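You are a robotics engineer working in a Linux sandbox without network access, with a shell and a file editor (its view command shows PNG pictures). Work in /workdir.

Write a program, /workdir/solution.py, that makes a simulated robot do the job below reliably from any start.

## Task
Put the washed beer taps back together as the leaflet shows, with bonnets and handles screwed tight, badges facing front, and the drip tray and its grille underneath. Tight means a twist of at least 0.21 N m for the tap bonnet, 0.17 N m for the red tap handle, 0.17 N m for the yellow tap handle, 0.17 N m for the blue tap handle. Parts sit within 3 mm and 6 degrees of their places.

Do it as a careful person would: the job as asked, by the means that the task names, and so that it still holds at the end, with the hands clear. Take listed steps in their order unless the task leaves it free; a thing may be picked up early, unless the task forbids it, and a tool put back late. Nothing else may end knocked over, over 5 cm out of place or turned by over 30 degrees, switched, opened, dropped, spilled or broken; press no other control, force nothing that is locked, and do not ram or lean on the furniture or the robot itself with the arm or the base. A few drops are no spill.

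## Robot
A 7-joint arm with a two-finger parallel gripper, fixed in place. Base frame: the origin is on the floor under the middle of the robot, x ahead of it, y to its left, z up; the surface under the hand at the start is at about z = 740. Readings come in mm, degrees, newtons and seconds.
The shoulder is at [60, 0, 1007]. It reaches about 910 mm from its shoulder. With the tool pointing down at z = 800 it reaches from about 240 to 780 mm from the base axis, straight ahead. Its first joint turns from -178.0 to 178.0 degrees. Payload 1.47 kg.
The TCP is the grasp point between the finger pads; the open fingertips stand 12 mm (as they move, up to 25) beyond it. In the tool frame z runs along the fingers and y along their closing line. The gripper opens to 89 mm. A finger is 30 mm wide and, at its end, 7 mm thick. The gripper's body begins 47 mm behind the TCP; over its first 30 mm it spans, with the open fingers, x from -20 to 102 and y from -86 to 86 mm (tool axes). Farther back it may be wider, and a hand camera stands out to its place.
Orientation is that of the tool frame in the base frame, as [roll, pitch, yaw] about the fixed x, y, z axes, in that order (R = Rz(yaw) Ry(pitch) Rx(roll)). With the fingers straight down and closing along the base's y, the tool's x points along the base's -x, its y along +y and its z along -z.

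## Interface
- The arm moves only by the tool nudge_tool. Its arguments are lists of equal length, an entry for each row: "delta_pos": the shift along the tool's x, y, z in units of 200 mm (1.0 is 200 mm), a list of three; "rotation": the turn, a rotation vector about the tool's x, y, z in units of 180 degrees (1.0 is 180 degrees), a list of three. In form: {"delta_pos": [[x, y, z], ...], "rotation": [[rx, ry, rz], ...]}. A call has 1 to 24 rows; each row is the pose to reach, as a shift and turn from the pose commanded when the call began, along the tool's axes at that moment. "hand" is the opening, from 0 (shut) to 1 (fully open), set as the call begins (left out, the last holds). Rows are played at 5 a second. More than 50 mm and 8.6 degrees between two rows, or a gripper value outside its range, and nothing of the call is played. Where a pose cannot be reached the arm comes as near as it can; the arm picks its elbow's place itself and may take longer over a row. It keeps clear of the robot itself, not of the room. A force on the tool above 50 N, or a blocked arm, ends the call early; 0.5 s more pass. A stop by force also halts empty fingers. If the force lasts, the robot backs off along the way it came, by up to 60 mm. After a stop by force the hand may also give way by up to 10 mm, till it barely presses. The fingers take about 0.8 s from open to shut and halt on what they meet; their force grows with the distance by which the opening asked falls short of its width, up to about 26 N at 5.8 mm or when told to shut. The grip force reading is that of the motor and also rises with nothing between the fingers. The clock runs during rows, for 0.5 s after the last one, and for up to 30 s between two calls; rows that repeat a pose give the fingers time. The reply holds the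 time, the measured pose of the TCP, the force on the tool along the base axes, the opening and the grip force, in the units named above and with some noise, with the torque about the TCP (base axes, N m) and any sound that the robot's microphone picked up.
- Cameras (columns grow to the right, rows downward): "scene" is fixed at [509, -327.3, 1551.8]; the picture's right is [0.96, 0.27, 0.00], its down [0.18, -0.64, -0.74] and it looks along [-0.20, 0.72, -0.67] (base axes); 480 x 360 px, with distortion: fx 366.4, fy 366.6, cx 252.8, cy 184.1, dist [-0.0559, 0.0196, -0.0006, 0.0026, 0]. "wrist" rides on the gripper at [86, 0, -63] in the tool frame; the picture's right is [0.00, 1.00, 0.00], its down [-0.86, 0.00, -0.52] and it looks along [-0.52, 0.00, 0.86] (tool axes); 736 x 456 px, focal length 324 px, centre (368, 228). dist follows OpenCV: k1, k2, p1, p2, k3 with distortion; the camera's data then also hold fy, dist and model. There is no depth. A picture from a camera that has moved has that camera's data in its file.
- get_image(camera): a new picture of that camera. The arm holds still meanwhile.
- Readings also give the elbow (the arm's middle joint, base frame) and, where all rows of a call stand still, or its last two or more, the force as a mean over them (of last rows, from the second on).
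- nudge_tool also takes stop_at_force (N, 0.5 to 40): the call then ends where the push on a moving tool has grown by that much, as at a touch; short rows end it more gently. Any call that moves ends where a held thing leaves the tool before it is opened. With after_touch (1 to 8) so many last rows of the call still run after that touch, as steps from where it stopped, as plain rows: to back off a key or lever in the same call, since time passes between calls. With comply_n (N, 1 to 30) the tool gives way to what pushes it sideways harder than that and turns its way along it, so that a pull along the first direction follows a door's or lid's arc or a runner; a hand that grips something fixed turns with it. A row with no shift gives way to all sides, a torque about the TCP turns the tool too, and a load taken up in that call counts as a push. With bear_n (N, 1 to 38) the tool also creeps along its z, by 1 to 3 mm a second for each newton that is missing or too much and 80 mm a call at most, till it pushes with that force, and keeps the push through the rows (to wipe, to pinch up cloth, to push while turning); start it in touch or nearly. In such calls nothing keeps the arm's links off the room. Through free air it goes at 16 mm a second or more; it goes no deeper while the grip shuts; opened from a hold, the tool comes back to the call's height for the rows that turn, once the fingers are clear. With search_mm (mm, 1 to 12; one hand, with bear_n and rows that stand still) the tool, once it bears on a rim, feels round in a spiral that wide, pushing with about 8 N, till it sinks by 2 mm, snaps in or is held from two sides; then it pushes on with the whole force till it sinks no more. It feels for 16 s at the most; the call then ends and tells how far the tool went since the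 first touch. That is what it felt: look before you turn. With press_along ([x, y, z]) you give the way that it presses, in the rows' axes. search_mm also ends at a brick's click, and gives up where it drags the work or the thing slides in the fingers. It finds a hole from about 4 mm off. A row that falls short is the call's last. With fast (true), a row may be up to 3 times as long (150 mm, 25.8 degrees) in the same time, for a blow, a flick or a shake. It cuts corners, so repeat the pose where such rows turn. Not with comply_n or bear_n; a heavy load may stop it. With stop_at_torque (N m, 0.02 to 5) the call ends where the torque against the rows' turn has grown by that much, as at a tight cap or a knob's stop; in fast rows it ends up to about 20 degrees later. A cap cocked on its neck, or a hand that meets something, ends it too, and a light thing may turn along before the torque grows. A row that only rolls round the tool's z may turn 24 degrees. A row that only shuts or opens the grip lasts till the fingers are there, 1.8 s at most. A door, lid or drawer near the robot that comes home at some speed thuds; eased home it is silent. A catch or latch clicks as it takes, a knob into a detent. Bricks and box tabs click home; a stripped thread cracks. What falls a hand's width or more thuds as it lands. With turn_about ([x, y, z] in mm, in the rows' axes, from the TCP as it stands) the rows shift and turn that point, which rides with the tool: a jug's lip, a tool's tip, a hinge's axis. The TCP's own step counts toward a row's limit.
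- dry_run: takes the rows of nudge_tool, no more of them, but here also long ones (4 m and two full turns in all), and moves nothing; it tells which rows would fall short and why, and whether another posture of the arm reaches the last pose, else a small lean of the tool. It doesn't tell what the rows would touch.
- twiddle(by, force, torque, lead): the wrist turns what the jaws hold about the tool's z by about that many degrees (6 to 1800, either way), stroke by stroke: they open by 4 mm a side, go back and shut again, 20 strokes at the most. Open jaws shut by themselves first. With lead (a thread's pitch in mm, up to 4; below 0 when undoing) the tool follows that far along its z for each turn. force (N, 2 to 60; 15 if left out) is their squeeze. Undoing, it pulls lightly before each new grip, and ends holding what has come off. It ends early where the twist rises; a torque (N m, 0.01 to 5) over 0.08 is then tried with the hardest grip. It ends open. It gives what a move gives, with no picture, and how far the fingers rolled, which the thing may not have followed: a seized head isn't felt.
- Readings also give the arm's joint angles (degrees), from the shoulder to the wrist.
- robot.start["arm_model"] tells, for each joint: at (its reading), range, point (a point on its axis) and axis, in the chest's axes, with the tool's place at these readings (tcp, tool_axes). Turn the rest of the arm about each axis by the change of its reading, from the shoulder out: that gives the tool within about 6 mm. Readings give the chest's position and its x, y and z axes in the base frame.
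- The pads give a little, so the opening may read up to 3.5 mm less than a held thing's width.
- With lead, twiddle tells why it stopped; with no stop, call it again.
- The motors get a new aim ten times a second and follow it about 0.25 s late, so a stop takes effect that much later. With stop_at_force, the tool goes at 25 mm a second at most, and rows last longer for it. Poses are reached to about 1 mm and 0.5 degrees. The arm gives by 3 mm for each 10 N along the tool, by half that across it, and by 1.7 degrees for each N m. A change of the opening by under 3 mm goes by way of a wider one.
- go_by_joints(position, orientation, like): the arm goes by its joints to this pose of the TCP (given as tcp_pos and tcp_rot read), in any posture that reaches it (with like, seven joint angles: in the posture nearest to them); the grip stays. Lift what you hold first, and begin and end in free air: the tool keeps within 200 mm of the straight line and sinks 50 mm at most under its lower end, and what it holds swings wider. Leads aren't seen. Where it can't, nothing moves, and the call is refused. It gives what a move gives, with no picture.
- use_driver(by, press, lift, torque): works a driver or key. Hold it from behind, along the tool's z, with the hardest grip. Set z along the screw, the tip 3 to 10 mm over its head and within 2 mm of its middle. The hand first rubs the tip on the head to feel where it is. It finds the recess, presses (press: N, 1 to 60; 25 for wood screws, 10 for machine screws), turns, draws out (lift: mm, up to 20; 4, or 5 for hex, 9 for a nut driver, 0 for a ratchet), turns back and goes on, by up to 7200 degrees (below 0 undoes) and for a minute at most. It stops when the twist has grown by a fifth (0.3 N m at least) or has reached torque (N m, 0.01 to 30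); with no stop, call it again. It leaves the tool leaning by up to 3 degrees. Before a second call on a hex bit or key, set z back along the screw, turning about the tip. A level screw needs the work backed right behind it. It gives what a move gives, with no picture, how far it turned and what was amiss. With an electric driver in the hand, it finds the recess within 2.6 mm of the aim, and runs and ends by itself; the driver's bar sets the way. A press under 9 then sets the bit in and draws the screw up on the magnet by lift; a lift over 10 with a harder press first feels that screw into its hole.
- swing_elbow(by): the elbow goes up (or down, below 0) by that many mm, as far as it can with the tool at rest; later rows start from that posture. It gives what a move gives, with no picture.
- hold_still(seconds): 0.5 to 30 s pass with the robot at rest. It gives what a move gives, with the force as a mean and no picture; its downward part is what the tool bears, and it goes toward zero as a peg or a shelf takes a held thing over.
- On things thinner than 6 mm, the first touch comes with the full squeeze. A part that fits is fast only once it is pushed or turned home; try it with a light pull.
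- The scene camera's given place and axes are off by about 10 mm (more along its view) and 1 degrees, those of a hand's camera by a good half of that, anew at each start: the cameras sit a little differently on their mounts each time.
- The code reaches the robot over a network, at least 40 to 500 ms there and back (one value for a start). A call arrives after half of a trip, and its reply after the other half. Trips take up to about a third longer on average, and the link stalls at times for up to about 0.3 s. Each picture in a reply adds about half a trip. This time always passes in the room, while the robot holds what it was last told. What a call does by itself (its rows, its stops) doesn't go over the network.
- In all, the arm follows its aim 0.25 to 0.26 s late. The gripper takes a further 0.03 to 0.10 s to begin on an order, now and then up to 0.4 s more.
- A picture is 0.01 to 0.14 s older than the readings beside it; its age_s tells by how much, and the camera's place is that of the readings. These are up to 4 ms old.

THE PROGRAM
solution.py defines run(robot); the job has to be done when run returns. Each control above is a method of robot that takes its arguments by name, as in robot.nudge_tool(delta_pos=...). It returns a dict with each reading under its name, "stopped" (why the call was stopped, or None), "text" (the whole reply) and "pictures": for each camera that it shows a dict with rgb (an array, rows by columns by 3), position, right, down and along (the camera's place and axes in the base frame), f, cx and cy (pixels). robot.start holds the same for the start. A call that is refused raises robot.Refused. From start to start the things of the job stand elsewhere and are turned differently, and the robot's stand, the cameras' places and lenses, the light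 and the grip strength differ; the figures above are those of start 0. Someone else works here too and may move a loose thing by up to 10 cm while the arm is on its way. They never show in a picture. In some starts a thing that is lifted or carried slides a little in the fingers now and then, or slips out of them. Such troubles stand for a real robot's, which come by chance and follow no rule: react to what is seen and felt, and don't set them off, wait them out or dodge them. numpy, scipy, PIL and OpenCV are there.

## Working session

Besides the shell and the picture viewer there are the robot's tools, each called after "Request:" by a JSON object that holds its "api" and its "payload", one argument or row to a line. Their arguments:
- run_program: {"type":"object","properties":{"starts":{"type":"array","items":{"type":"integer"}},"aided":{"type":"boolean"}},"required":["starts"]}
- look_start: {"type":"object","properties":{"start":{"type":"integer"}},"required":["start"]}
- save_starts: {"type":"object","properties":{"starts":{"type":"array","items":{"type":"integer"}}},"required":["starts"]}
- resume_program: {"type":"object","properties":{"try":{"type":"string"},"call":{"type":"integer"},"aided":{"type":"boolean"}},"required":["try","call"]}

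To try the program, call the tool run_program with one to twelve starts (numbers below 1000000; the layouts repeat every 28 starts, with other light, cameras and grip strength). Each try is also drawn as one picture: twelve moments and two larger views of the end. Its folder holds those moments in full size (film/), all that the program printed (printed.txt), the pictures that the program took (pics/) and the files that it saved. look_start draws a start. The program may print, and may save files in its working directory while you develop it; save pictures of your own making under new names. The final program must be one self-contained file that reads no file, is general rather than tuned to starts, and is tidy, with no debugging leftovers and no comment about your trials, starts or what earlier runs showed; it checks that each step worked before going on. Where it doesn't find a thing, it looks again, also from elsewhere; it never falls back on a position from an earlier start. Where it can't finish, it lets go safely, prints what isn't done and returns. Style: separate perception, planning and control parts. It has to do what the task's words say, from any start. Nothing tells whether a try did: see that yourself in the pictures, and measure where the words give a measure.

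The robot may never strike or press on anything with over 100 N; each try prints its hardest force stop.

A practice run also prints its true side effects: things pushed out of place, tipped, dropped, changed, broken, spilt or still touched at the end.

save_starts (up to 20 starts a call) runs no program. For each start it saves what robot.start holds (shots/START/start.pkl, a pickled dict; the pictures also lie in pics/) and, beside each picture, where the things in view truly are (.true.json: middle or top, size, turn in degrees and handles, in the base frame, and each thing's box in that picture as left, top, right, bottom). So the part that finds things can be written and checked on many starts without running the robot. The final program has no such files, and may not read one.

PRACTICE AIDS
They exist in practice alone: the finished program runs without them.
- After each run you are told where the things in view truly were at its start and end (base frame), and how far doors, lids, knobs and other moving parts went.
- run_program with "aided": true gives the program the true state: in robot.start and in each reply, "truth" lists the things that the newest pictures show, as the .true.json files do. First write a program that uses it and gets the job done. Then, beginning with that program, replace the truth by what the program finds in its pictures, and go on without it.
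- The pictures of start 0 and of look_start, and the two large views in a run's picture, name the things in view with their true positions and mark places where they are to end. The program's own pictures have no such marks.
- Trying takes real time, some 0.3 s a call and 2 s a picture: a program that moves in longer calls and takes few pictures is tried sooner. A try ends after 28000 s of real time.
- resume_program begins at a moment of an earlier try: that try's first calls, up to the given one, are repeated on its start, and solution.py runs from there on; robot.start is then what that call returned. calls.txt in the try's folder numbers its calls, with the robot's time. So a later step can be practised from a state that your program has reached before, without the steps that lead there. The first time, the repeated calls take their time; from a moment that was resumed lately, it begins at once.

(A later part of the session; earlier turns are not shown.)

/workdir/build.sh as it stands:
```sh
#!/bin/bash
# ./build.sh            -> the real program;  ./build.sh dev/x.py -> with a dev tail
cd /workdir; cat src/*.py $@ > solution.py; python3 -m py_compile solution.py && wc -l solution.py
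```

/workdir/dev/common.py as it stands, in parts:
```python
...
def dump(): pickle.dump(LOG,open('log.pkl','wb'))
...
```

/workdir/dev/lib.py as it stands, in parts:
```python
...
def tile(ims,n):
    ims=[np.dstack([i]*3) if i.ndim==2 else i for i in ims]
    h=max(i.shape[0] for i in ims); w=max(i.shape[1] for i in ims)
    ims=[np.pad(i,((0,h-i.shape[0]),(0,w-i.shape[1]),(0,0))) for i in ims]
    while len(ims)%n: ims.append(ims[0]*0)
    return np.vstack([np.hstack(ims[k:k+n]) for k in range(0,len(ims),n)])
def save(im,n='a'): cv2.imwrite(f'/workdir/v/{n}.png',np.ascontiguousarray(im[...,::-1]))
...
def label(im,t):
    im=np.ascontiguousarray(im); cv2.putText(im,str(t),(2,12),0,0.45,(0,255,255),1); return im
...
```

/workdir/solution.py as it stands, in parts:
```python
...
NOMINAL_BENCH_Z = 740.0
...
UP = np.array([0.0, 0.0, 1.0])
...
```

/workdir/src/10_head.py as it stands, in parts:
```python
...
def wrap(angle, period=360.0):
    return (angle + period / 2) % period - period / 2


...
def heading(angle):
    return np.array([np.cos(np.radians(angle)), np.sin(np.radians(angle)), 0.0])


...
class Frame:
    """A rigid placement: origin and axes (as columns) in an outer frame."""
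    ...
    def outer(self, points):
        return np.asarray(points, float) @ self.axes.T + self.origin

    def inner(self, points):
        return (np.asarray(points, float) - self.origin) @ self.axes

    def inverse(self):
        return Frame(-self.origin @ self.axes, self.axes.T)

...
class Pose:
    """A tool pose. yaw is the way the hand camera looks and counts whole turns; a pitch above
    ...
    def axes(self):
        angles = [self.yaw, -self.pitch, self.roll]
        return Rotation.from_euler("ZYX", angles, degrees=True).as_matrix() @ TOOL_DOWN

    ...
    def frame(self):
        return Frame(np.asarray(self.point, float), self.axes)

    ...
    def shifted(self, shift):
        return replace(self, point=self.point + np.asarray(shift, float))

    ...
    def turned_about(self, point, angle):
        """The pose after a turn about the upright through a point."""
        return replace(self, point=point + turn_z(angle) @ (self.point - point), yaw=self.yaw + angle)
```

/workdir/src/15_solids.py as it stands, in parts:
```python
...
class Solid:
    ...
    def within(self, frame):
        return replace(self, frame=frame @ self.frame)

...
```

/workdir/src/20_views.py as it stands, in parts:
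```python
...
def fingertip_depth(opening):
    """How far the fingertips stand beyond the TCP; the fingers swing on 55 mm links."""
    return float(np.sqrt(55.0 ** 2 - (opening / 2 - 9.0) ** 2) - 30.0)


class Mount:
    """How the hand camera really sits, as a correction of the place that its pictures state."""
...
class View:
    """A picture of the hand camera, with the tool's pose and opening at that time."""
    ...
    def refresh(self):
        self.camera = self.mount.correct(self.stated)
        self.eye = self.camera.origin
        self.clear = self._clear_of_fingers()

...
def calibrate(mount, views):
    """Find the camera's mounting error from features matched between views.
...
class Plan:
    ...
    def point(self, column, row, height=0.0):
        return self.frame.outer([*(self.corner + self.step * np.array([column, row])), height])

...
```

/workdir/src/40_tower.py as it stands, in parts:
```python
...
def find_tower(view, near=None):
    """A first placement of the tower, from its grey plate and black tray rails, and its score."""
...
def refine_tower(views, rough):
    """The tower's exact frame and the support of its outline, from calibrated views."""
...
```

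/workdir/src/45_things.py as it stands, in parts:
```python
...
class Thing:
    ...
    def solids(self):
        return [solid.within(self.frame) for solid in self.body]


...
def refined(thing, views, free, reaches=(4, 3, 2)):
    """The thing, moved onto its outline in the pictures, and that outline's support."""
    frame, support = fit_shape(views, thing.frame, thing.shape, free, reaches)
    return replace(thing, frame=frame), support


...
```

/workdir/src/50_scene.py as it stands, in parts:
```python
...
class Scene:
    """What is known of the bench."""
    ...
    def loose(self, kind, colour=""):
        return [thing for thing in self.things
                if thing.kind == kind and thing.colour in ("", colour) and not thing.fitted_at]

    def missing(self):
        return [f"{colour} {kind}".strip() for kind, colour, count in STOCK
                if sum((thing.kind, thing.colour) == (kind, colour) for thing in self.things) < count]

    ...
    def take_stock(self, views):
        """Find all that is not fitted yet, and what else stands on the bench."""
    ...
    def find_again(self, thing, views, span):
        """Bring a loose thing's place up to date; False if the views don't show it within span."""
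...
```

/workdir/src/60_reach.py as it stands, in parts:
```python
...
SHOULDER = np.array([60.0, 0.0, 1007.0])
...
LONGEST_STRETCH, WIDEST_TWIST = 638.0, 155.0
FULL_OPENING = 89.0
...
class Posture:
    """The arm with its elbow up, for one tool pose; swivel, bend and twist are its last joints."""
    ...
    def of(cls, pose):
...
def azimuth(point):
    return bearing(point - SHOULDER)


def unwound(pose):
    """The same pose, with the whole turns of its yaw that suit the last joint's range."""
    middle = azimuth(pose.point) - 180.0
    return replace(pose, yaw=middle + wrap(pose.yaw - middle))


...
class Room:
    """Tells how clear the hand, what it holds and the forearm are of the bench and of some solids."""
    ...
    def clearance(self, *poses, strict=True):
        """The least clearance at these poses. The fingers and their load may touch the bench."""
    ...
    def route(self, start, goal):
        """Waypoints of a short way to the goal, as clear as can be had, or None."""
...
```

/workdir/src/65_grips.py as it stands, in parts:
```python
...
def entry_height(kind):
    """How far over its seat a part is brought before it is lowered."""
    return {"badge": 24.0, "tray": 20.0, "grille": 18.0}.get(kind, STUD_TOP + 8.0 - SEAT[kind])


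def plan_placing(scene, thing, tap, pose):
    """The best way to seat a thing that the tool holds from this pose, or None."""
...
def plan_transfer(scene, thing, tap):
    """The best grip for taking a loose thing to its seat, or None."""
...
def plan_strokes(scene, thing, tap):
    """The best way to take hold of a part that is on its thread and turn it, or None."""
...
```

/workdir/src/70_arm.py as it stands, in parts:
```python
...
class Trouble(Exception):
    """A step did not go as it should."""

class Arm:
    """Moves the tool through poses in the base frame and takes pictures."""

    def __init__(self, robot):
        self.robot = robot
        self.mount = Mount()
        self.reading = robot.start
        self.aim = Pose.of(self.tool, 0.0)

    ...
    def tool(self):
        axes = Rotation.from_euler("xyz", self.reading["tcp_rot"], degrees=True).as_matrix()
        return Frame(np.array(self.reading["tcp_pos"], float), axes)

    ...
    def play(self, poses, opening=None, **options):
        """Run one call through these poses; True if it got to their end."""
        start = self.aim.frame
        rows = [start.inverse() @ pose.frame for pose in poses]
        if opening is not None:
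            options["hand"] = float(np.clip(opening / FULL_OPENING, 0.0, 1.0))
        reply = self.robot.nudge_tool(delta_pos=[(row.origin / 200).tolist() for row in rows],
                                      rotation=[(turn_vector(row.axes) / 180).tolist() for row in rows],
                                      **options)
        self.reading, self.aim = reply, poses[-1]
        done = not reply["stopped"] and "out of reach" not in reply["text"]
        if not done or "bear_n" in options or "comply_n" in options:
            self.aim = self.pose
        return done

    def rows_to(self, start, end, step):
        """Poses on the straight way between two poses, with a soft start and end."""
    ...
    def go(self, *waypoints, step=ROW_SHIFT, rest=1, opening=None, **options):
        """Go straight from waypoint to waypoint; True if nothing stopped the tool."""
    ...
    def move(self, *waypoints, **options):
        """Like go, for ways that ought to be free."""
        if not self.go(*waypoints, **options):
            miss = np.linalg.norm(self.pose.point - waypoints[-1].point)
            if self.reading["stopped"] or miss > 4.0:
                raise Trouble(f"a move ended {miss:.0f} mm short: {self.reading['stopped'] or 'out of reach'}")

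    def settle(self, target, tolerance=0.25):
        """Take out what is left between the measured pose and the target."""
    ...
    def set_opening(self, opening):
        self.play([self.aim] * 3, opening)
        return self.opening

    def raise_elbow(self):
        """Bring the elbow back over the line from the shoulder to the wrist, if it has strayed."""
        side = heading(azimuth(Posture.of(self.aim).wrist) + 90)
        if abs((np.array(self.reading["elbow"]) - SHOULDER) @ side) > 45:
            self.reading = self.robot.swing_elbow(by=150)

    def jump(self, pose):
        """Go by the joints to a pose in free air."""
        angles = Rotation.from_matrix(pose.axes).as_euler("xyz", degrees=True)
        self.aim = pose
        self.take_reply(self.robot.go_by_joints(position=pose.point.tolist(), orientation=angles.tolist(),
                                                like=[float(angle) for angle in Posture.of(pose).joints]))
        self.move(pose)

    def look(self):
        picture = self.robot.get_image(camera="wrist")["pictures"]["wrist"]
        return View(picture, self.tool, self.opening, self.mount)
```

```bash
cd /workdir; python3 - <<'E'
p='/workdir/src/70_arm.py'; s=open(p).read()
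s=s.replace('''class Arm:''','''class Slipped(Trouble):
    """What the hand held is no longer in it."""


class Arm:''')
s=s.replace('''        done = not reply["stopped"] and "out of reach" not in reply["text"]
        if not done or "bear_n" in options or "comply_n" in options:
            self.aim = self.pose
''','''        done = not reply["stopped"] and "out of reach" not in reply["text"]
        if not done or "bear_n" in options or "comply_n" in options:
            self.aim = self.pose
        if "left the tool" in (reply["stopped"] or ""):
            raise Slipped("it slipped out of the fingers")
''')
open(p,'w').write(s)
E
cat > src/75_hand.py <<'E'
# ======================================================================================
# Control: looking round, fetching and carrying
# ======================================================================================

# Tool poses in the tower's frame (point, yaw, pitch) from which the whole work place is seen.
SURVEY = [((-215, 30, 330), -30, 22), ((-270, 220, 330), -25, 10), ((-290, 290, 290), -5, 0),
          ((-230, -190, 330), -50, 0), ((-230, -260, 330), -130, -10), ((-60, -290, 310), -180, -28),
          ((-15, 0, 320), -180, -30), ((-150, 230, 320), -180, -20), ((-250, 130, 330), -270, 0),
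          ((-110, -190, 330), -265, 22)]


def within_reach(pose):
    """The pose, turned and drawn in as far as the arm needs."""
    for _ in range(40):
        posture = Posture.of(pose)
        if abs(posture.twist) > WIDEST_TWIST - 8:
            pose = replace(pose, yaw=pose.yaw + 4 * np.sign(posture.twist))
        elif posture.stretch > LONGEST_STRETCH - 14:
            pose = pose.shifted(-10 * heading(azimuth(pose.point)))
    return pose


def survey_poses(tower):
    return [within_reach(Pose(tower.outer(point), tower.yaw + yaw, pitch)) for point, yaw, pitch in SURVEY]


def first_survey(arm):
    """Find the tower from high up, look at the bench from all round it, and build the scene."""
    views, sightings = [], []
    for side in (20, 60, -25, 0, 40, -50):
        pose = Pose(SHOULDER * [1, 1, 0] + 340 * heading(side) + (NOMINAL_BENCH_Z + 430) * UP, side - 40.0)
        (arm.move if views else arm.jump)(pose)
        views.append(arm.look())
        sightings.append(find_tower(views[-1]))
        if sightings[-1][1] > 0.75:
            break
    rough, score = max(sightings, key=lambda sighting: sighting[1])
    if score < 0.55:
        raise Trouble("the tower is nowhere to be seen")
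    sweep = len(views)
    for pose in survey_poses(rough):
        arm.move(pose, rest=2)
        views.append(arm.look())
    calibrate(arm.mount, views)
    tower, support = refine_tower(views[sweep:], rough)
    if support < GOOD_SUPPORT:
        raise Trouble("the tower's place could not be measured")
    scene = Scene(tower, views[sweep:])
    scene.take_stock(views[sweep:])
    return scene


class Hand:
    """Goes about the scene without touching it, and takes things up."""

    def __init__(self, arm, scene):
        self.arm, self.scene = arm, scene
        self.thing, self.held = None, None

    def room(self, opening):
        load = [solid.within(self.held) for solid in self.thing.body] if self.thing else []
        return Room(self.scene.solids(self.thing), self.scene.floor, opening, load)

    def travel(self, goal, opening=None):
        arm = self.arm
        if goal.bent_up != arm.aim.bent_up:
            tower = self.scene.tower
            spot = tower.outer((-90, np.copysign(290, tower.inner(goal.point)[1] - 150), 280))
            switch = within_reach(unwound(Pose(spot, azimuth(spot) - 180, -15.0)))
            postures = [switch, replace(switch, pitch=-80.0, bent_up=True)]
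            self.travel(postures[arm.aim.bent_up], opening)
            arm.jump(postures[goal.bent_up])
        way = self.room(max(arm.opening, opening or 0.0)).route(arm.aim, goal)
        if way is None:
            raise Trouble("there is no clear way")
        if len(way) > 1:
            arm.move(*way[:-1], opening=opening, rest=0)
            arm.raise_elbow()
        arm.move(goal, opening=opening if len(way) == 1 else None)
        if self.thing and arm.opening < WIDTH[self.thing.kind] - 4:
            raise Slipped("it slipped out of the fingers")

    def look_from(self, poses):
        """Pictures from these poses, each raised as far as is needed to be well clear."""
        views, room = [], self.room(FULL_OPENING)
        for pose in poses:
            raised = (within_reach(pose.raised(rise)) for rise in range(0, 200, 20))
            clear = next((higher for higher in raised if room.clearance(higher) > 15), None)
            if clear:
                self.travel(clear, FULL_OPENING)
                views.append(self.arm.look())
        return views

    def look_around(self, point):
        """Pictures of a spot on the bench from three sides."""
        back = azimuth(point) - 180
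        above = point * [1, 1, 0] + (self.scene.floor + 190) * UP
        return self.look_from([Pose(above - 20 * heading(back + turn), back + turn, -12.0) for turn in (70, 0, -70)])

    def fetch(self, kind, tap):
        """Take up the part of this kind that is easiest to get."""
        arm, scene = self.arm, self.scene
        options = [(plan_transfer(scene, thing, tap), thing) for thing in scene.loose(kind, tap)]
        options = [(grip, thing) for grip, thing in options if grip]
        if not options:
            raise Trouble("none is in sight and within reach")
        grip, thing = min(options, key=lambda option: option[0].cost)
        for _ in range(6):
            self.travel(grip.pose.raised(HOVER[kind]), grip.opening)
            arm.settle(grip.pose.raised(HOVER[kind]), tolerance=0.6)
            before = thing.frame
            if not (scene.find_again(thing, [arm.look()], 40) or scene.find_again(thing, self.look_around(thing.middle), 140)):
                raise Trouble(f"the {thing.name} is no longer where it was")
            shift = np.linalg.norm(thing.frame.origin - before.origin)
            if shift < 3.0 and abs(wrap(thing.frame.yaw - before.yaw)) < 5:
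                self.grasp(thing, Pose.of(thing.frame @ before.inverse() @ grip.pose.frame, grip.pose.yaw, grip.pose.bent_up))
                return
            grip = plan_transfer(scene, thing, tap)
            if not grip:
                break
        raise Trouble(f"the {thing.name} cannot be got at")

    def grasp(self, thing, pose):
        arm, kind = self.arm, thing.kind
        if arm.go(pose.raised(HOVER[kind] - 3), pose.raised(2.0), step=8.0, stop_at_force=5):
            arm.settle(pose.raised(2.0), tolerance=0.4)
            arm.go(pose, step=2.0, stop_at_force=4)
        if arm.pose.point[2] - pose.point[2] > 2.5:
            raise Trouble(f"the fingers met something on their way down to the {thing.name}")
        if abs(arm.set_opening(0.0) - WIDTH[kind] + 0.5) > 2.2:
            raise Trouble(f"the fingers shut to {arm.opening:.1f} mm on the {thing.name}")
        held = arm.tool.inverse() @ thing.frame
        centred = held.origin - [0, (pose.frame.inverse() @ thing.frame).origin[1] - held.origin[1], 0] * np.array([0, -1, 0])
        self.thing, self.held = thing, Frame(centred, (pose.frame.inverse() @ thing.frame).axes)
        if not arm.go(arm.aim.raised(1.2 * HOVER[kind]), step=10.0, stop_at_force=12):
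            raise Trouble(f"the {thing.name} does not come free")

    def check_hold(self):
        """Measure how the held thing sits in the fingers."""
        arm, thing = self.arm, self.thing
        thing.frame = arm.tool @ self.held

    def release(self, play):
        thing, self.thing = self.thing, None
        thing.frame = self.arm.tool @ self.held
        self.arm.set_opening(WIDTH[thing.kind] + play)


E
cat > src/80_fitting.py <<'E'
# ======================================================================================
# Control: fitting the parts
# ======================================================================================

THREAD_PITCH, THREAD_LENGTH = 1.5, 4.5
TIGHT = {"bonnet": 0.21, "handle": 0.17}


class Fitter:
    """Puts the part that the hand holds in its place, and checks that it is there."""

    def __init__(self, hand):
        self.hand, self.arm, self.scene = hand, hand.arm, hand.scene

    def fit(self, tap):
        hand, thing = self.hand, self.hand.thing
        thing.frame = self.arm.tool @ hand.held
        placing = plan_placing(self.scene, thing, tap, self.arm.pose)
        if placing is None:
            raise Trouble(f"there is no room to put the {thing.name} in")
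        entry = placing.pose.raised(entry_height(thing.kind))
        hand.travel(entry)
        self.arm.settle(entry)
        self.arm.look()
        step = {"badge": self.plug, "bonnet": self.screw, "handle": self.screw, "tray": self.slide_in,
                "grille": self.lay_in}.get(thing.kind, self.slip_on)
        step(thing, tap, placing)
        thing.fitted_at = tap

    def lower(self, seated, force, below=3.0):
        """Lower the held part till it rests; returns how high over its seat that is."""
        arm = self.arm
        if arm.aim.point[2] > seated.point[2] + 8:
            arm.go(seated.raised(6.0), step=5.0, stop_at_force=force, rest=0)
        if not arm.reading["stopped"]:
            arm.go(seated.raised(-below), step=1.5, stop_at_force=force)
        return arm.pose.point[2] - seated.point[2]

    def withdraw(self, thing, play):
        self.hand.release(play)
        self.arm.move(self.arm.aim.raised(entry_height(thing.kind) + 8), step=20.0)

    def slip_on(self, thing, tap, placing):
        height = self.lower(placing.pose, 4)
        note(self.arm, f"{thing.name} rests at {height:.1f}")
        self.withdraw(thing, 7)
        thing.frame = self.scene.seat(thing.kind, tap)
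        self.arm.look()

    def plug(self, thing, tap, placing):
        height = self.lower(placing.pose, 8)
        note(self.arm, f"{thing.name} rests at {height:.1f}")
        self.hand.release(4.5)
        self.arm.move(self.arm.aim.raised(55), step=15.0)
        thing.frame = self.scene.seat(thing.kind, tap)
        self.arm.look()

    def stroke(self, axis, angle, step, **options):
        """Turn what the fingers grip clockwise about an upright axis; returns the angle made."""
        start = self.arm.aim
        count = int(np.ceil(angle / step))
        turns = np.linspace(0, angle, count + 1)[1:]
        self.arm.play([start.turned_about(axis, -turn).raised(-THREAD_PITCH * turn / 360) for turn in turns], **options)
        return start.yaw - self.arm.aim.yaw

    def screw(self, thing, tap, placing):
        arm, kind = self.arm, thing.kind
        height = self.lower(placing.pose.raised(THREAD_LENGTH), 4) + THREAD_LENGTH
        note(arm, f"{thing.name} meets at {height:.1f}")
        seat = self.scene.seat(kind, tap)
        arm.aim = placing.pose.raised(height)
        turned = self.stroke(seat.origin, placing.stroke, 8.0, stop_at_torque=0.12)
        note(arm, f"first {turned:.0f}")
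        self.hand.release(7)
        thing.frame, thing.fitted_at = seat, tap
        strokes = plan_strokes(self.scene, thing, tap)
        if abs(strokes.pose.pitch - arm.aim.pitch) > 1:
            arm.move(arm.aim.raised(entry_height(kind)), step=20.0)
            self.hand.travel(strokes.pose.raised(entry_height(kind) + THREAD_LENGTH))
            arm.move(strokes.pose.raised(THREAD_LENGTH), step=20.0)
        upright = abs(strokes.pose.pitch) < 0.5

        def regrip():
            arm.set_opening(WIDTH[kind] + 7)
            start = strokes.pose.raised(max(THREAD_LENGTH - THREAD_PITCH * turned / 360, 0.0))
            back = start.yaw - arm.aim.yaw
            shares = np.linspace(1, 0, int(abs(back) / 20) + 2)[1:]
            arm.play([start.turned_about(seat.origin, -back * share) for share in shares] + [start], fast=not upright)
            arm.settle(start, tolerance=0.4)
            arm.set_opening(0.0)

        while turned < 1700:
            regrip()
            turned += self.stroke(seat.origin, strokes.stroke, 15.0 if upright else 8.0, stop_at_torque=0.12)
            note(arm, f"turned {turned:.0f}")
            if arm.reading["stopped"]:
                break
        arm.look()
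        regrip()
        made = self.stroke(seat.origin, min(strokes.stroke, 88), 22.0, stop_at_torque=TIGHT[kind] + 0.03, fast=not upright)
        note(arm, f"measuring {made:.0f}")
        arm.look()
        regrip()
        made = self.stroke(seat.origin, min(strokes.stroke, 66), 22.0, fast=not upright)
        note(arm, f"last {made:.0f}")
        arm.set_opening(WIDTH[kind] + 7)
        arm.move(arm.aim.raised(entry_height(kind) + 15), step=20.0)
        arm.look()

    def slide_in(self, thing, tap, placing):
        arm, tower = self.arm, self.scene.tower
        height = self.lower(placing.pose, 5)
        note(arm, f"{thing.name} rests at {height:.1f}")
        self.withdraw(thing, 13)
        behind = TRAY_X - TRAY_HALF[0] - TRAY_STAGE - 20
        pusher = unwound(Pose(tower.outer((behind, 0, 12 + fingertip_depth(0))), tower.yaw - 90, 0.0, 15.0))
        self.hand.travel(pusher.raised(35), 0.0)
        arm.move(pusher, step=15.0)
        arm.go(pusher.shifted(50 * tower.axes[:, 0]), step=4.0, stop_at_force=8)
        note(arm, f"pushed {tower.inner(arm.pose.point)}")
        arm.move(pusher, pusher.raised(35), step=15.0)
        thing.frame = self.scene.seat("tray", tap)
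        thing.frame = refined(thing, [arm.look()], "xyc")[0].frame
        note(arm, f"tray {tower.inner(thing.frame.origin)}")

    def lay_in(self, thing, tap, placing):
        height = self.lower(placing.pose, 4)
        note(self.arm, f"{thing.name} rests at {height:.1f}")
        self.hand.release(9)
        self.arm.move(self.arm.aim.raised(20), self.arm.aim.raised(30).shifted(-80 * self.scene.tower.axes[:, 0]), step=15.0)
        self.arm.look()


E
cat > src/90_run.py <<'E'
# ======================================================================================
# The job
# ======================================================================================

LOWER_PARTS = ("washer", "seal", "bonnet", "collar")
STEPS = ([("badge", tap) for tap in ("blue", "red", "yellow")]
         + [(kind, "blue") for kind in LOWER_PARTS + ("handle",)]
         + [(kind, tap) for tap in ("yellow", "red") for kind in LOWER_PARTS]
         + [("handle", "yellow"), ("handle", "red"), ("tray", "holder"), ("grille", "holder")])


def run(robot):
    arm = Arm(robot)
    scene = first_survey(arm)
    hand = Hand(arm, scene)
    for kind, tap in STEPS:
        hand.fetch(kind, tap)
        Fitter(hand).fit(tap)
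E
python3 - <<'E'
p='/workdir/src/75_hand.py'; s=open(p).read()
a=s.index("        held = arm.tool.inverse() @ thing.frame\n"); b=s.index("        if not arm.go(arm.aim.raised(1.2")
s=s[:a]+'''        self.thing, self.held = thing, pose.frame.inverse() @ thing.frame
        self.held.origin[[0, 2]] = arm.tool.inner(thing.frame.origin)[[0, 2]]
'''+s[b:]
open(p,'w').write(s)
E
cat > dev/trace.py <<'E'


# ---- dev tracing ----
import pickle,time,traceback
LOG=[]; TAG=['']; SC=[None]
np.set_printoptions(precision=1,suppress=True,linewidth=200)
NM={'washer':'ball washer','seal':'seal ring','collar':'brass collar','bonnet':'tap bonnet','tray':'drip tray','grille':'drip grille'}
def _look(self):
    r=self.robot.get_image(camera='wrist'); p=r['pictures']['wrist']
    q=dict(p); q['rgb']=cv2.imencode('.png',p['rgb'])[1]
    LOG.append(dict(pic=q,o=self.tool.origin,a=self.tool.axes,opening=self.opening,q=self.reading['joint angles'],truth=r.get('truth'),tag=TAG[0],t=self.reading['time_s']))
    self.truth=r.get('truth')
    return View(p,self.tool,self.opening,self.mount)
Arm.look=_look
def note(arm,text):
    r=arm.reading
    print(f"   [{len(LOG)}] {r['time_s']:.0f}s",text,'F',r['force'],'Tz',r['ft_torque'][2],'w',r['opening'],r['grasp_force'],(r['stopped'] or '')[:50])
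_fetch=Hand.fetch
def fetch(self,kind,tap):
    TAG[0]=f'{kind} {tap}'; SC[0]=self.scene; print(kind,tap,f"cpu {time.process_time():.0f}"); _fetch(self,kind,tap)
    a=self.arm; note(a,f"holds {self.scene.tower.inner(self.thing.frame.origin)} yaw {a.aim.yaw-self.scene.tower.yaw:.0f} pitch {a.aim.pitch:.0f} q {np.round(a.reading['joint angles']).astype(int)}")
Hand.fetch=fetch
_first=first_survey
def first_survey(arm):
    s=_first(arm); SC[0]=s; print('tower',s.tower.origin,round(s.tower.yaw,2),'mount',arm.mount.error,'missing',s.missing()); return s
_run=run
def run(robot):
    global ARM
    _init=Arm.__init__
    def init(self,robot):
        global ARM; _init(self,robot); ARM=self
    Arm.__init__=init
    try: _run(robot)
    except Exception: traceback.print_exc(limit=-4,file=__import__('sys').stdout); note(ARM,'crash'); ARM.look()
    finally:
        s=SC[0]
        pickle.dump(dict(log=LOG,error=ARM.mount.error,tower=s and (s.tower.origin,s.tower.axes),wood=s and s.wood),open('trace.pkl','wb'))
E
cat >> dev/lib.py <<'E'
def trace(path):
    D=pickle.load(open(sorted(glob.glob(f'/workdir/runs/*{path}/trace.pkl'))[-1],'rb')); m=Mount(); m.error=D['error']; V=[]
    for e in D['log']:
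        e['pic']['rgb']=cv2.imdecode(e['pic']['rgb'],1)
        v=View(e['pic'],Frame(e['o'],e['a']),e['opening'],m); v.e=e; del v.smooth; V.append(v)
    for v in V: v.refresh()
    return V,D['tower'] and Frame(*D['tower']),D['wood']
def _smooth(self,name):
    if name=='smooth': return cv2.GaussianBlur(self.rgb.astype(np.float32),(0,0),0.6)
    raise AttributeError(name)
View.__getattr__=_smooth
def show(V,idx,box=None,n=4,s=1.0,name='a'):
    save(tile([label(cv2.resize(V[k].rgb if box is None else V[k].rgb[box[1]:box[3],box[0]:box[2]],None,fx=s,fy=s,interpolation=cv2.INTER_CUBIC if s>1 else cv2.INTER_AREA),f"{k} {V[k].e['tag']}") for k in idx],n),name)
E
./build.sh dev/trace.py
```

```text
1740 solution.py
```

Request:
{"api": "run_program", "payload": {
  "starts": [4],
  "aided": true
}}

```text
start 4: the program ran to its end; ended at 475 s after 277 calls; force stops 0; side effects: none; picture: runs/021_start4/film.png
truly, at the start (base frame, mm): ball washer middle [586.0, 25.0, 745.0], turned -134.0 degrees; seal ring middle [483.0, -241.0, 744.0], turned -79.0 degrees; brass collar middle [393.0, -87.0, 746.0], turned -58.0 degrees; red badge middle [484.0, 431.0, 785.0], turned -85.0 degrees; ball washer middle [620.0, -247.0, 745.0], turned 50.0 degrees; seal ring middle [307.0, -71.0, 744.0], turned 168.0 degrees; brass collar middle [466.0, -5.0, 746.0], turned -122.0 degrees; yellow badge middle [564.0, 438.0, 785.0], turned -85.0 degrees; ball washer middle [413.0, -134.0, 745.0], turned 43.0 degrees; seal ring middle [419.0, -20.0, 744.0], turned 40.0 degrees; brass collar middle [435.0, -223.0, 746.0], turned -151.0 degrees; blue badge middle [405.0, 425.0, 785.0], turned -85.0 degrees; drip tray middle [383.0, 160.0, 752.0], turned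 -88.0 degrees; drip grille middle [652.0, -103.0, 751.0], turned -90.0 degrees; tap bonnet middle [546.0, -23.0, 755.0], turned 55.0 degrees; red tap handle middle [410.0, 344.0, 796.0], turned 147.0 degrees
truly, at the end (base frame, mm): ball washer middle [586.0, 25.0, 745.0], turned -134.0 degrees; brass collar middle [393.0, -87.0, 746.0], turned -58.0 degrees; red badge middle [625.0, 241.0, 993.0], turned -90.0 degrees; ball washer middle [620.0, -247.0, 745.0], turned 50.0 degrees; seal ring middle [307.0, -71.0, 744.0], turned 168.0 degrees; brass collar middle [466.0, -5.0, 746.0], turned -122.0 degrees; yellow badge middle [625.0, 165.0, 993.0], turned -90.0 degrees; seal ring middle [419.0, -20.0, 744.0], turned 40.0 degrees; brass collar middle [553.0, 89.0, 977.0], turned -149.0 degrees; blue badge middle [625.0, 89.0, 993.0], turned -90.0 degrees; drip tray middle [384.0, 160.0, 752.0], turned -88.0 degrees; drip grille middle [652.0, -103.0, 751.0], turned -90.0 degrees; tap bonnet middle [546.0, -23.0, 755.0], turned 55.0 degrees; red tap handle middle [410.0, 344.0, 796.0], turned 147.0 degrees; tap bonnet middle [553.0, 89.0, 956.0], turned -39.0 degrees; yellow tap handle middle [484.0, 341.0, 796.0], turned 132.0 degrees
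0.01 w 18.5 28.1 stopped in row 7: the force on the tool changed by
seal blue cpu 47
   [24] 232s holds [-141.9 -405.5    0. ] yaw -150 pitch -0 q [-11  20 -19 124  10  37 -67] F [0.3, -0.4, 0.5] Tz 0.0 w 18.3 27.9 
   [25] 245s seal rests at 0.3 F [-0.5, -1.0, 0.5] Tz -0.03 w 18.3 28.0 stopped in row 7: the force on the tool changed by
bonnet blue cpu 48
   [27] 269s holds [ -82.2 -244.4    0. ] yaw -130 pitch -0 q [ -4  17  -5 123   2  40 -60] F [0.2, 0.4, -0.6] Tz 0.0 w 29.2 28.4 
   [28] 280s bonnet meets at 29.8 F [0.0, 1.2, -1.0] Tz -0.01 w 29.2 27.9 stopped in row 9: the force on the tool changed by
   [28] 284s first 140 F [0.0, -0.1, -0.6] Tz 0.02 w 29.2 28.2 
   [28] 308s turned 280 F [-3.0, -1.2, -0.1] Tz 0.03 w 29.9 28.1 
   [28] 319s turned 420 F [0.7, 1.9, -0.3] Tz 0.05 w 29.8 27.8 
   [28] 332s turned 560 F [4.3, 0.1, 0.2] Tz 0.04 w 29.3 27.6 
   [28] 345s turned 700 F [-2.9, -1.7, 2.6] Tz 0.04 w 30.1 28.3 
   [28] 358s turned 840 F [-1.4, 2.1, 0.0] Tz 0.0 w 29.7 28.2 
   [28] 371s turned 980 F [1.2, 4.2, -0.5] Tz 0.02 w 29.2 28.1 
   [28] 384s turned 1120 F [2.3, 0.4, -0.6] Tz 0.02 w 30.2 28.0 
   [28] 396s turned 1224 F [-2.5, 0.7, 0.3] Tz -0.07 w 29.1 27.6 stopped in row 14: the torque grew by the amount a
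   [29] 406s measuring 33 F [1.1, 1.4, 0.6] Tz -0.05 w 28.9 27.4 stopped in row 3: the torque grew by the amount as
   [30] 413s last 66 F [0.0, -1.2, 0.2] Tz 0.41 w 29.3 28.0 
collar blue cpu 51
   [32] 436s holds [-190.5 -388.6    0. ] yaw -150 pitch -0 q [ -5  12 -26 136  10  34 -69] F [0.6, 0.4, -0.9] Tz 0.0 w 17.6 27.5 
   [33] 448s collar rests at -0.1 F [-0.1, 0.5, 2.4] Tz -0.01 w 17.6 27.9 
handle blue cpu 53
   [35] 470s holds [-278.8  159.    14. ] yaw -70 pitch -0 q [ 32  -1  17 133   1  48 -62] F [0.8, -0.4, -0.3] Tz 0.01 w 24.6 27.5 
Traceback (most recent call last):
  File "solution.py", line 1482, in travel
    arm.move(*way[:-1], opening=opening, rest=0)
    ~~~~~~~~^^^^^^^^^^^^^^^^^^^^^^^^^^^^^^^^^^^^
  File "solution.py", line 1369, in move
    if not self.go(*waypoints, **options):
           ~~~~~~~^^^^^^^^^^^^^^^^^^^^^^^
  File "solution.py", line 1362, in go
    if not self.play(rows[:count], opening, **options):
           ~~~~~~~~~^^^^^^^^^^^^^^^^^^^^^^^^^^^^^^^^^^
  File "solution.py", line 1340, in play
    raise Slipped("it slipped out of the fingers")
<run_path>.Slipped: it slipped out of the fingers
   [35] 474s crash F [0.1, 0.7, -0.1] Tz -0.03 w 0.2 20.1 stopped in row 12: the held thing left the tool; t
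```

```bash
cd /workdir && ls && wc -l src/*.py dev/*.py
```

```text
__pycache__
build.sh
dev
pics
runs
shots
solution.py
src
start0
v
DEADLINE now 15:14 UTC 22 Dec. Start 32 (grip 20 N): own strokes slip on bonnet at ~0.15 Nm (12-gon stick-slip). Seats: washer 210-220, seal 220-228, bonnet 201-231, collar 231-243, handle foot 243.
Rings that snag at stud top drop home on release. Red handle on blue stud did not engage a thread.
resume_program diverges when force stops were involved (relative rows) - avoid.
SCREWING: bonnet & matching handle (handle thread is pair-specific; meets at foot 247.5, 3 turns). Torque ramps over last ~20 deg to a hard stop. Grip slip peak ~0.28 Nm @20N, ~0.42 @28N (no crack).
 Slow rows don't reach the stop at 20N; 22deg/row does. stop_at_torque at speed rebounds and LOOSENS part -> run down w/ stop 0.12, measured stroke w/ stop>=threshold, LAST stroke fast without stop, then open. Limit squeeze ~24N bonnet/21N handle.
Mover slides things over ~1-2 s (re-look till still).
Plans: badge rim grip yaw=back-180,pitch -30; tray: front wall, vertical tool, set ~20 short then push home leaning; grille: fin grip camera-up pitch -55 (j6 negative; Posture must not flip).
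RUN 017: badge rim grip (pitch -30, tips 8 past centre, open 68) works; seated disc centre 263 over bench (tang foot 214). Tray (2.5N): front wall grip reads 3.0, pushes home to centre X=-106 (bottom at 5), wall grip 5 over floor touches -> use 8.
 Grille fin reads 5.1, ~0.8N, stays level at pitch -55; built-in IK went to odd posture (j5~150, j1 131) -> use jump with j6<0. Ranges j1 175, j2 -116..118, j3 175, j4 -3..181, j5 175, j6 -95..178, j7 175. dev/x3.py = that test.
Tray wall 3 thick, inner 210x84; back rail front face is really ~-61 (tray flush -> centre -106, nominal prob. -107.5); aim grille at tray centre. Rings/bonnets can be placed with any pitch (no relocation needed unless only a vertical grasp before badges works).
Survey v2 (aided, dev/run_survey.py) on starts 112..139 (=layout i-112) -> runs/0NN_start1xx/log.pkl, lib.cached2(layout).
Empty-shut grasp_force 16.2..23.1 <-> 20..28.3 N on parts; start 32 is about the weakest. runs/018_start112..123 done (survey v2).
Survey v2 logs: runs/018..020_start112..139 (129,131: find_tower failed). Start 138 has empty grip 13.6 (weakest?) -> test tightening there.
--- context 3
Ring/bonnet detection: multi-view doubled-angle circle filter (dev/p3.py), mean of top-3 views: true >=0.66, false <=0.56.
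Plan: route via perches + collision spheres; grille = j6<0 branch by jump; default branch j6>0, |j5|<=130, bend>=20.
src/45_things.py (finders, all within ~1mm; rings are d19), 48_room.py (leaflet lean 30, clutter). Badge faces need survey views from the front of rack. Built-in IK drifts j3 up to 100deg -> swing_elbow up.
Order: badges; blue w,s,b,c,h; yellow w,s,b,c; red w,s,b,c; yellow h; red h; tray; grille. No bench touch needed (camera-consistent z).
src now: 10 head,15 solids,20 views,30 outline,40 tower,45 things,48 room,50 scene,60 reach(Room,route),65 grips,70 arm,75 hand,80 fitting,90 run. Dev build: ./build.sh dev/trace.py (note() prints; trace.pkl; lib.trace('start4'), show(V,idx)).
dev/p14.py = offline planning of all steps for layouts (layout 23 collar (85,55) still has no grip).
   151 src/10_head.py
    58 src/15_solids.py
   171 src/20_views.py
   179 src/30_outline.py
    84 src/40_tower.py
   175 src/45_things.py
    67 src/48_room.py
    81 src/50_scene.py
   160 src/60_reach.py
   153 src/65_grips.py
   126 src/70_arm.py
   147 src/75_hand.py
   133 src/80_fitting.py
    18 src/90_run.py
    33 dev/base.py
    42 dev/cal.py
    25 dev/cam.py
    18 dev/common.py
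    28 dev/geo.py
    83 dev/lib.py
     4 dev/p1.py
    10 dev/p10.py
     8 dev/p11.py
    23 dev/p12.py
    15 dev/p13.py
    33 dev/p14.py
    21 dev/p15.py
    13 dev/p2.py
    35 dev/p3.py
    19 dev/p4.py
    27 dev/p5.py
     4 dev/p6.py
    21 dev/p7.py
    14 dev/p8.py
    12 dev/p9.py
    18 dev/run_survey.py
    13 dev/t1.py
    11 dev/t10.py
     4 dev/t11.py
    25 dev/t12.py
     7 dev/t13.py
    12 dev/t2.py
    13 dev/t3.py
     7 dev/t4.py
     9 dev/t5.py
     8 dev/t6.py
     8 dev/t7.py
    29 dev/t8.py
    10 dev/t9.py
    37 dev/trace.py
    58 dev/x1.py
    19 dev/x2.py
    43 dev/x3.py
  2522 total
```

```bash
cd /workdir && ls runs/021_start4 && tail -40 runs/021_start4/printed.txt
```

```text
calls.txt
film
film.png
pics
printed.txt
solution.py
trace.pkl
   [19] 174s yellow badge rests at 0.3 F [0.2, -0.1, 4.4] Tz 0.02 w 57.5 28.1 
washer blue cpu 43
   [21] 199s holds [-212.4 -298.7    0. ] yaw -140 pitch -0 q [  0   2 -21 148   1  30 -61] F [-1.3, -0.2, 0.0] Tz 0.01 w 18.5 27.6 
   [22] 211s washer rests at -0.1 F [-0.2, -0.7, 0.3] Tz -0.01 w 18.5 28.1 stopped in row 7: the force on the tool changed by
seal blue cpu 47
   [24] 232s holds [-141.9 -405.5    0. ] yaw -150 pitch -0 q [-11  20 -19 124  10  37 -67] F [0.3, -0.4, 0.5] Tz 0.0 w 18.3 27.9 
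   [25] 245s seal rests at 0.3 F [-0.5, -1.0, 0.5] Tz -0.03 w 18.3 28.0 stopped in row 7: the force on the tool changed by
bonnet blue cpu 48
   [27] 269s holds [ -82.2 -244.4    0. ] yaw -130 pitch -0 q [ -4  17  -5 123   2  40 -60] F [0.2, 0.4, -0.6] Tz 0.0 w 29.2 28.4 
   [28] 280s bonnet meets at 29.8 F [0.0, 1.2, -1.0] Tz -0.01 w 29.2 27.9 stopped in row 9: the force on the tool changed by
   [28] 284s first 140 F [0.0, -0.1, -0.6] Tz 0.02 w 29.2 28.2 
   [28] 308s turned 280 F [-3.0, -1.2, -0.1] Tz 0.03 w 29.9 28.1 
   [28] 319s turned 420 F [0.7, 1.9, -0.3] Tz 0.05 w 29.8 27.8 
   [28] 332s turned 560 F [4.3, 0.1, 0.2] Tz 0.04 w 29.3 27.6 
   [28] 345s turned 700 F [-2.9, -1.7, 2.6] Tz 0.04 w 30.1 28.3 
   [28] 358s turned 840 F [-1.4, 2.1, 0.0] Tz 0.0 w 29.7 28.2 
   [28] 371s turned 980 F [1.2, 4.2, -0.5] Tz 0.02 w 29.2 28.1 
   [28] 384s turned 1120 F [2.3, 0.4, -0.6] Tz 0.02 w 30.2 28.0 
   [28] 396s turned 1224 F [-2.5, 0.7, 0.3] Tz -0.07 w 29.1 27.6 stopped in row 14: the torque grew by the amount a
   [29] 406s measuring 33 F [1.1, 1.4, 0.6] Tz -0.05 w 28.9 27.4 stopped in row 3: the torque grew by the amount as
   [30] 413s last 66 F [0.0, -1.2, 0.2] Tz 0.41 w 29.3 28.0 
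collar blue cpu 51
   [32] 436s holds [-190.5 -388.6    0. ] yaw -150 pitch -0 q [ -5  12 -26 136  10  34 -69] F [0.6, 0.4, -0.9] Tz 0.0 w 17.6 27.5 
   [33] 448s collar rests at -0.1 F [-0.1, 0.5, 2.4] Tz -0.01 w 17.6 27.9 
handle blue cpu 53
   [35] 470s holds [-278.8  159.    14. ] yaw -70 pitch -0 q [ 32  -1  17 133   1  48 -62] F [0.8, -0.4, -0.3] Tz 0.01 w 24.6 27.5 
Traceback (most recent call last):
  File "solution.py", line 1482, in travel
    arm.move(*way[:-1], opening=opening, rest=0)
    ~~~~~~~~^^^^^^^^^^^^^^^^^^^^^^^^^^^^^^^^^^^^
  File "solution.py", line 1369, in move
    if not self.go(*waypoints, **options):
           ~~~~~~~^^^^^^^^^^^^^^^^^^^^^^^
  File "solution.py", line 1362, in go
    if not self.play(rows[:count], opening, **options):
           ~~~~~~~~~^^^^^^^^^^^^^^^^^^^^^^^^^^^^^^^^^^
  File "solution.py", line 1340, in play
    raise Slipped("it slipped out of the fingers")
<run_path>.Slipped: it slipped out of the fingers
   [35] 474s crash F [0.1, 0.7, -0.1] Tz -0.03 w 0.2 20.1 stopped in row 12: the held thing left the tool; t
```

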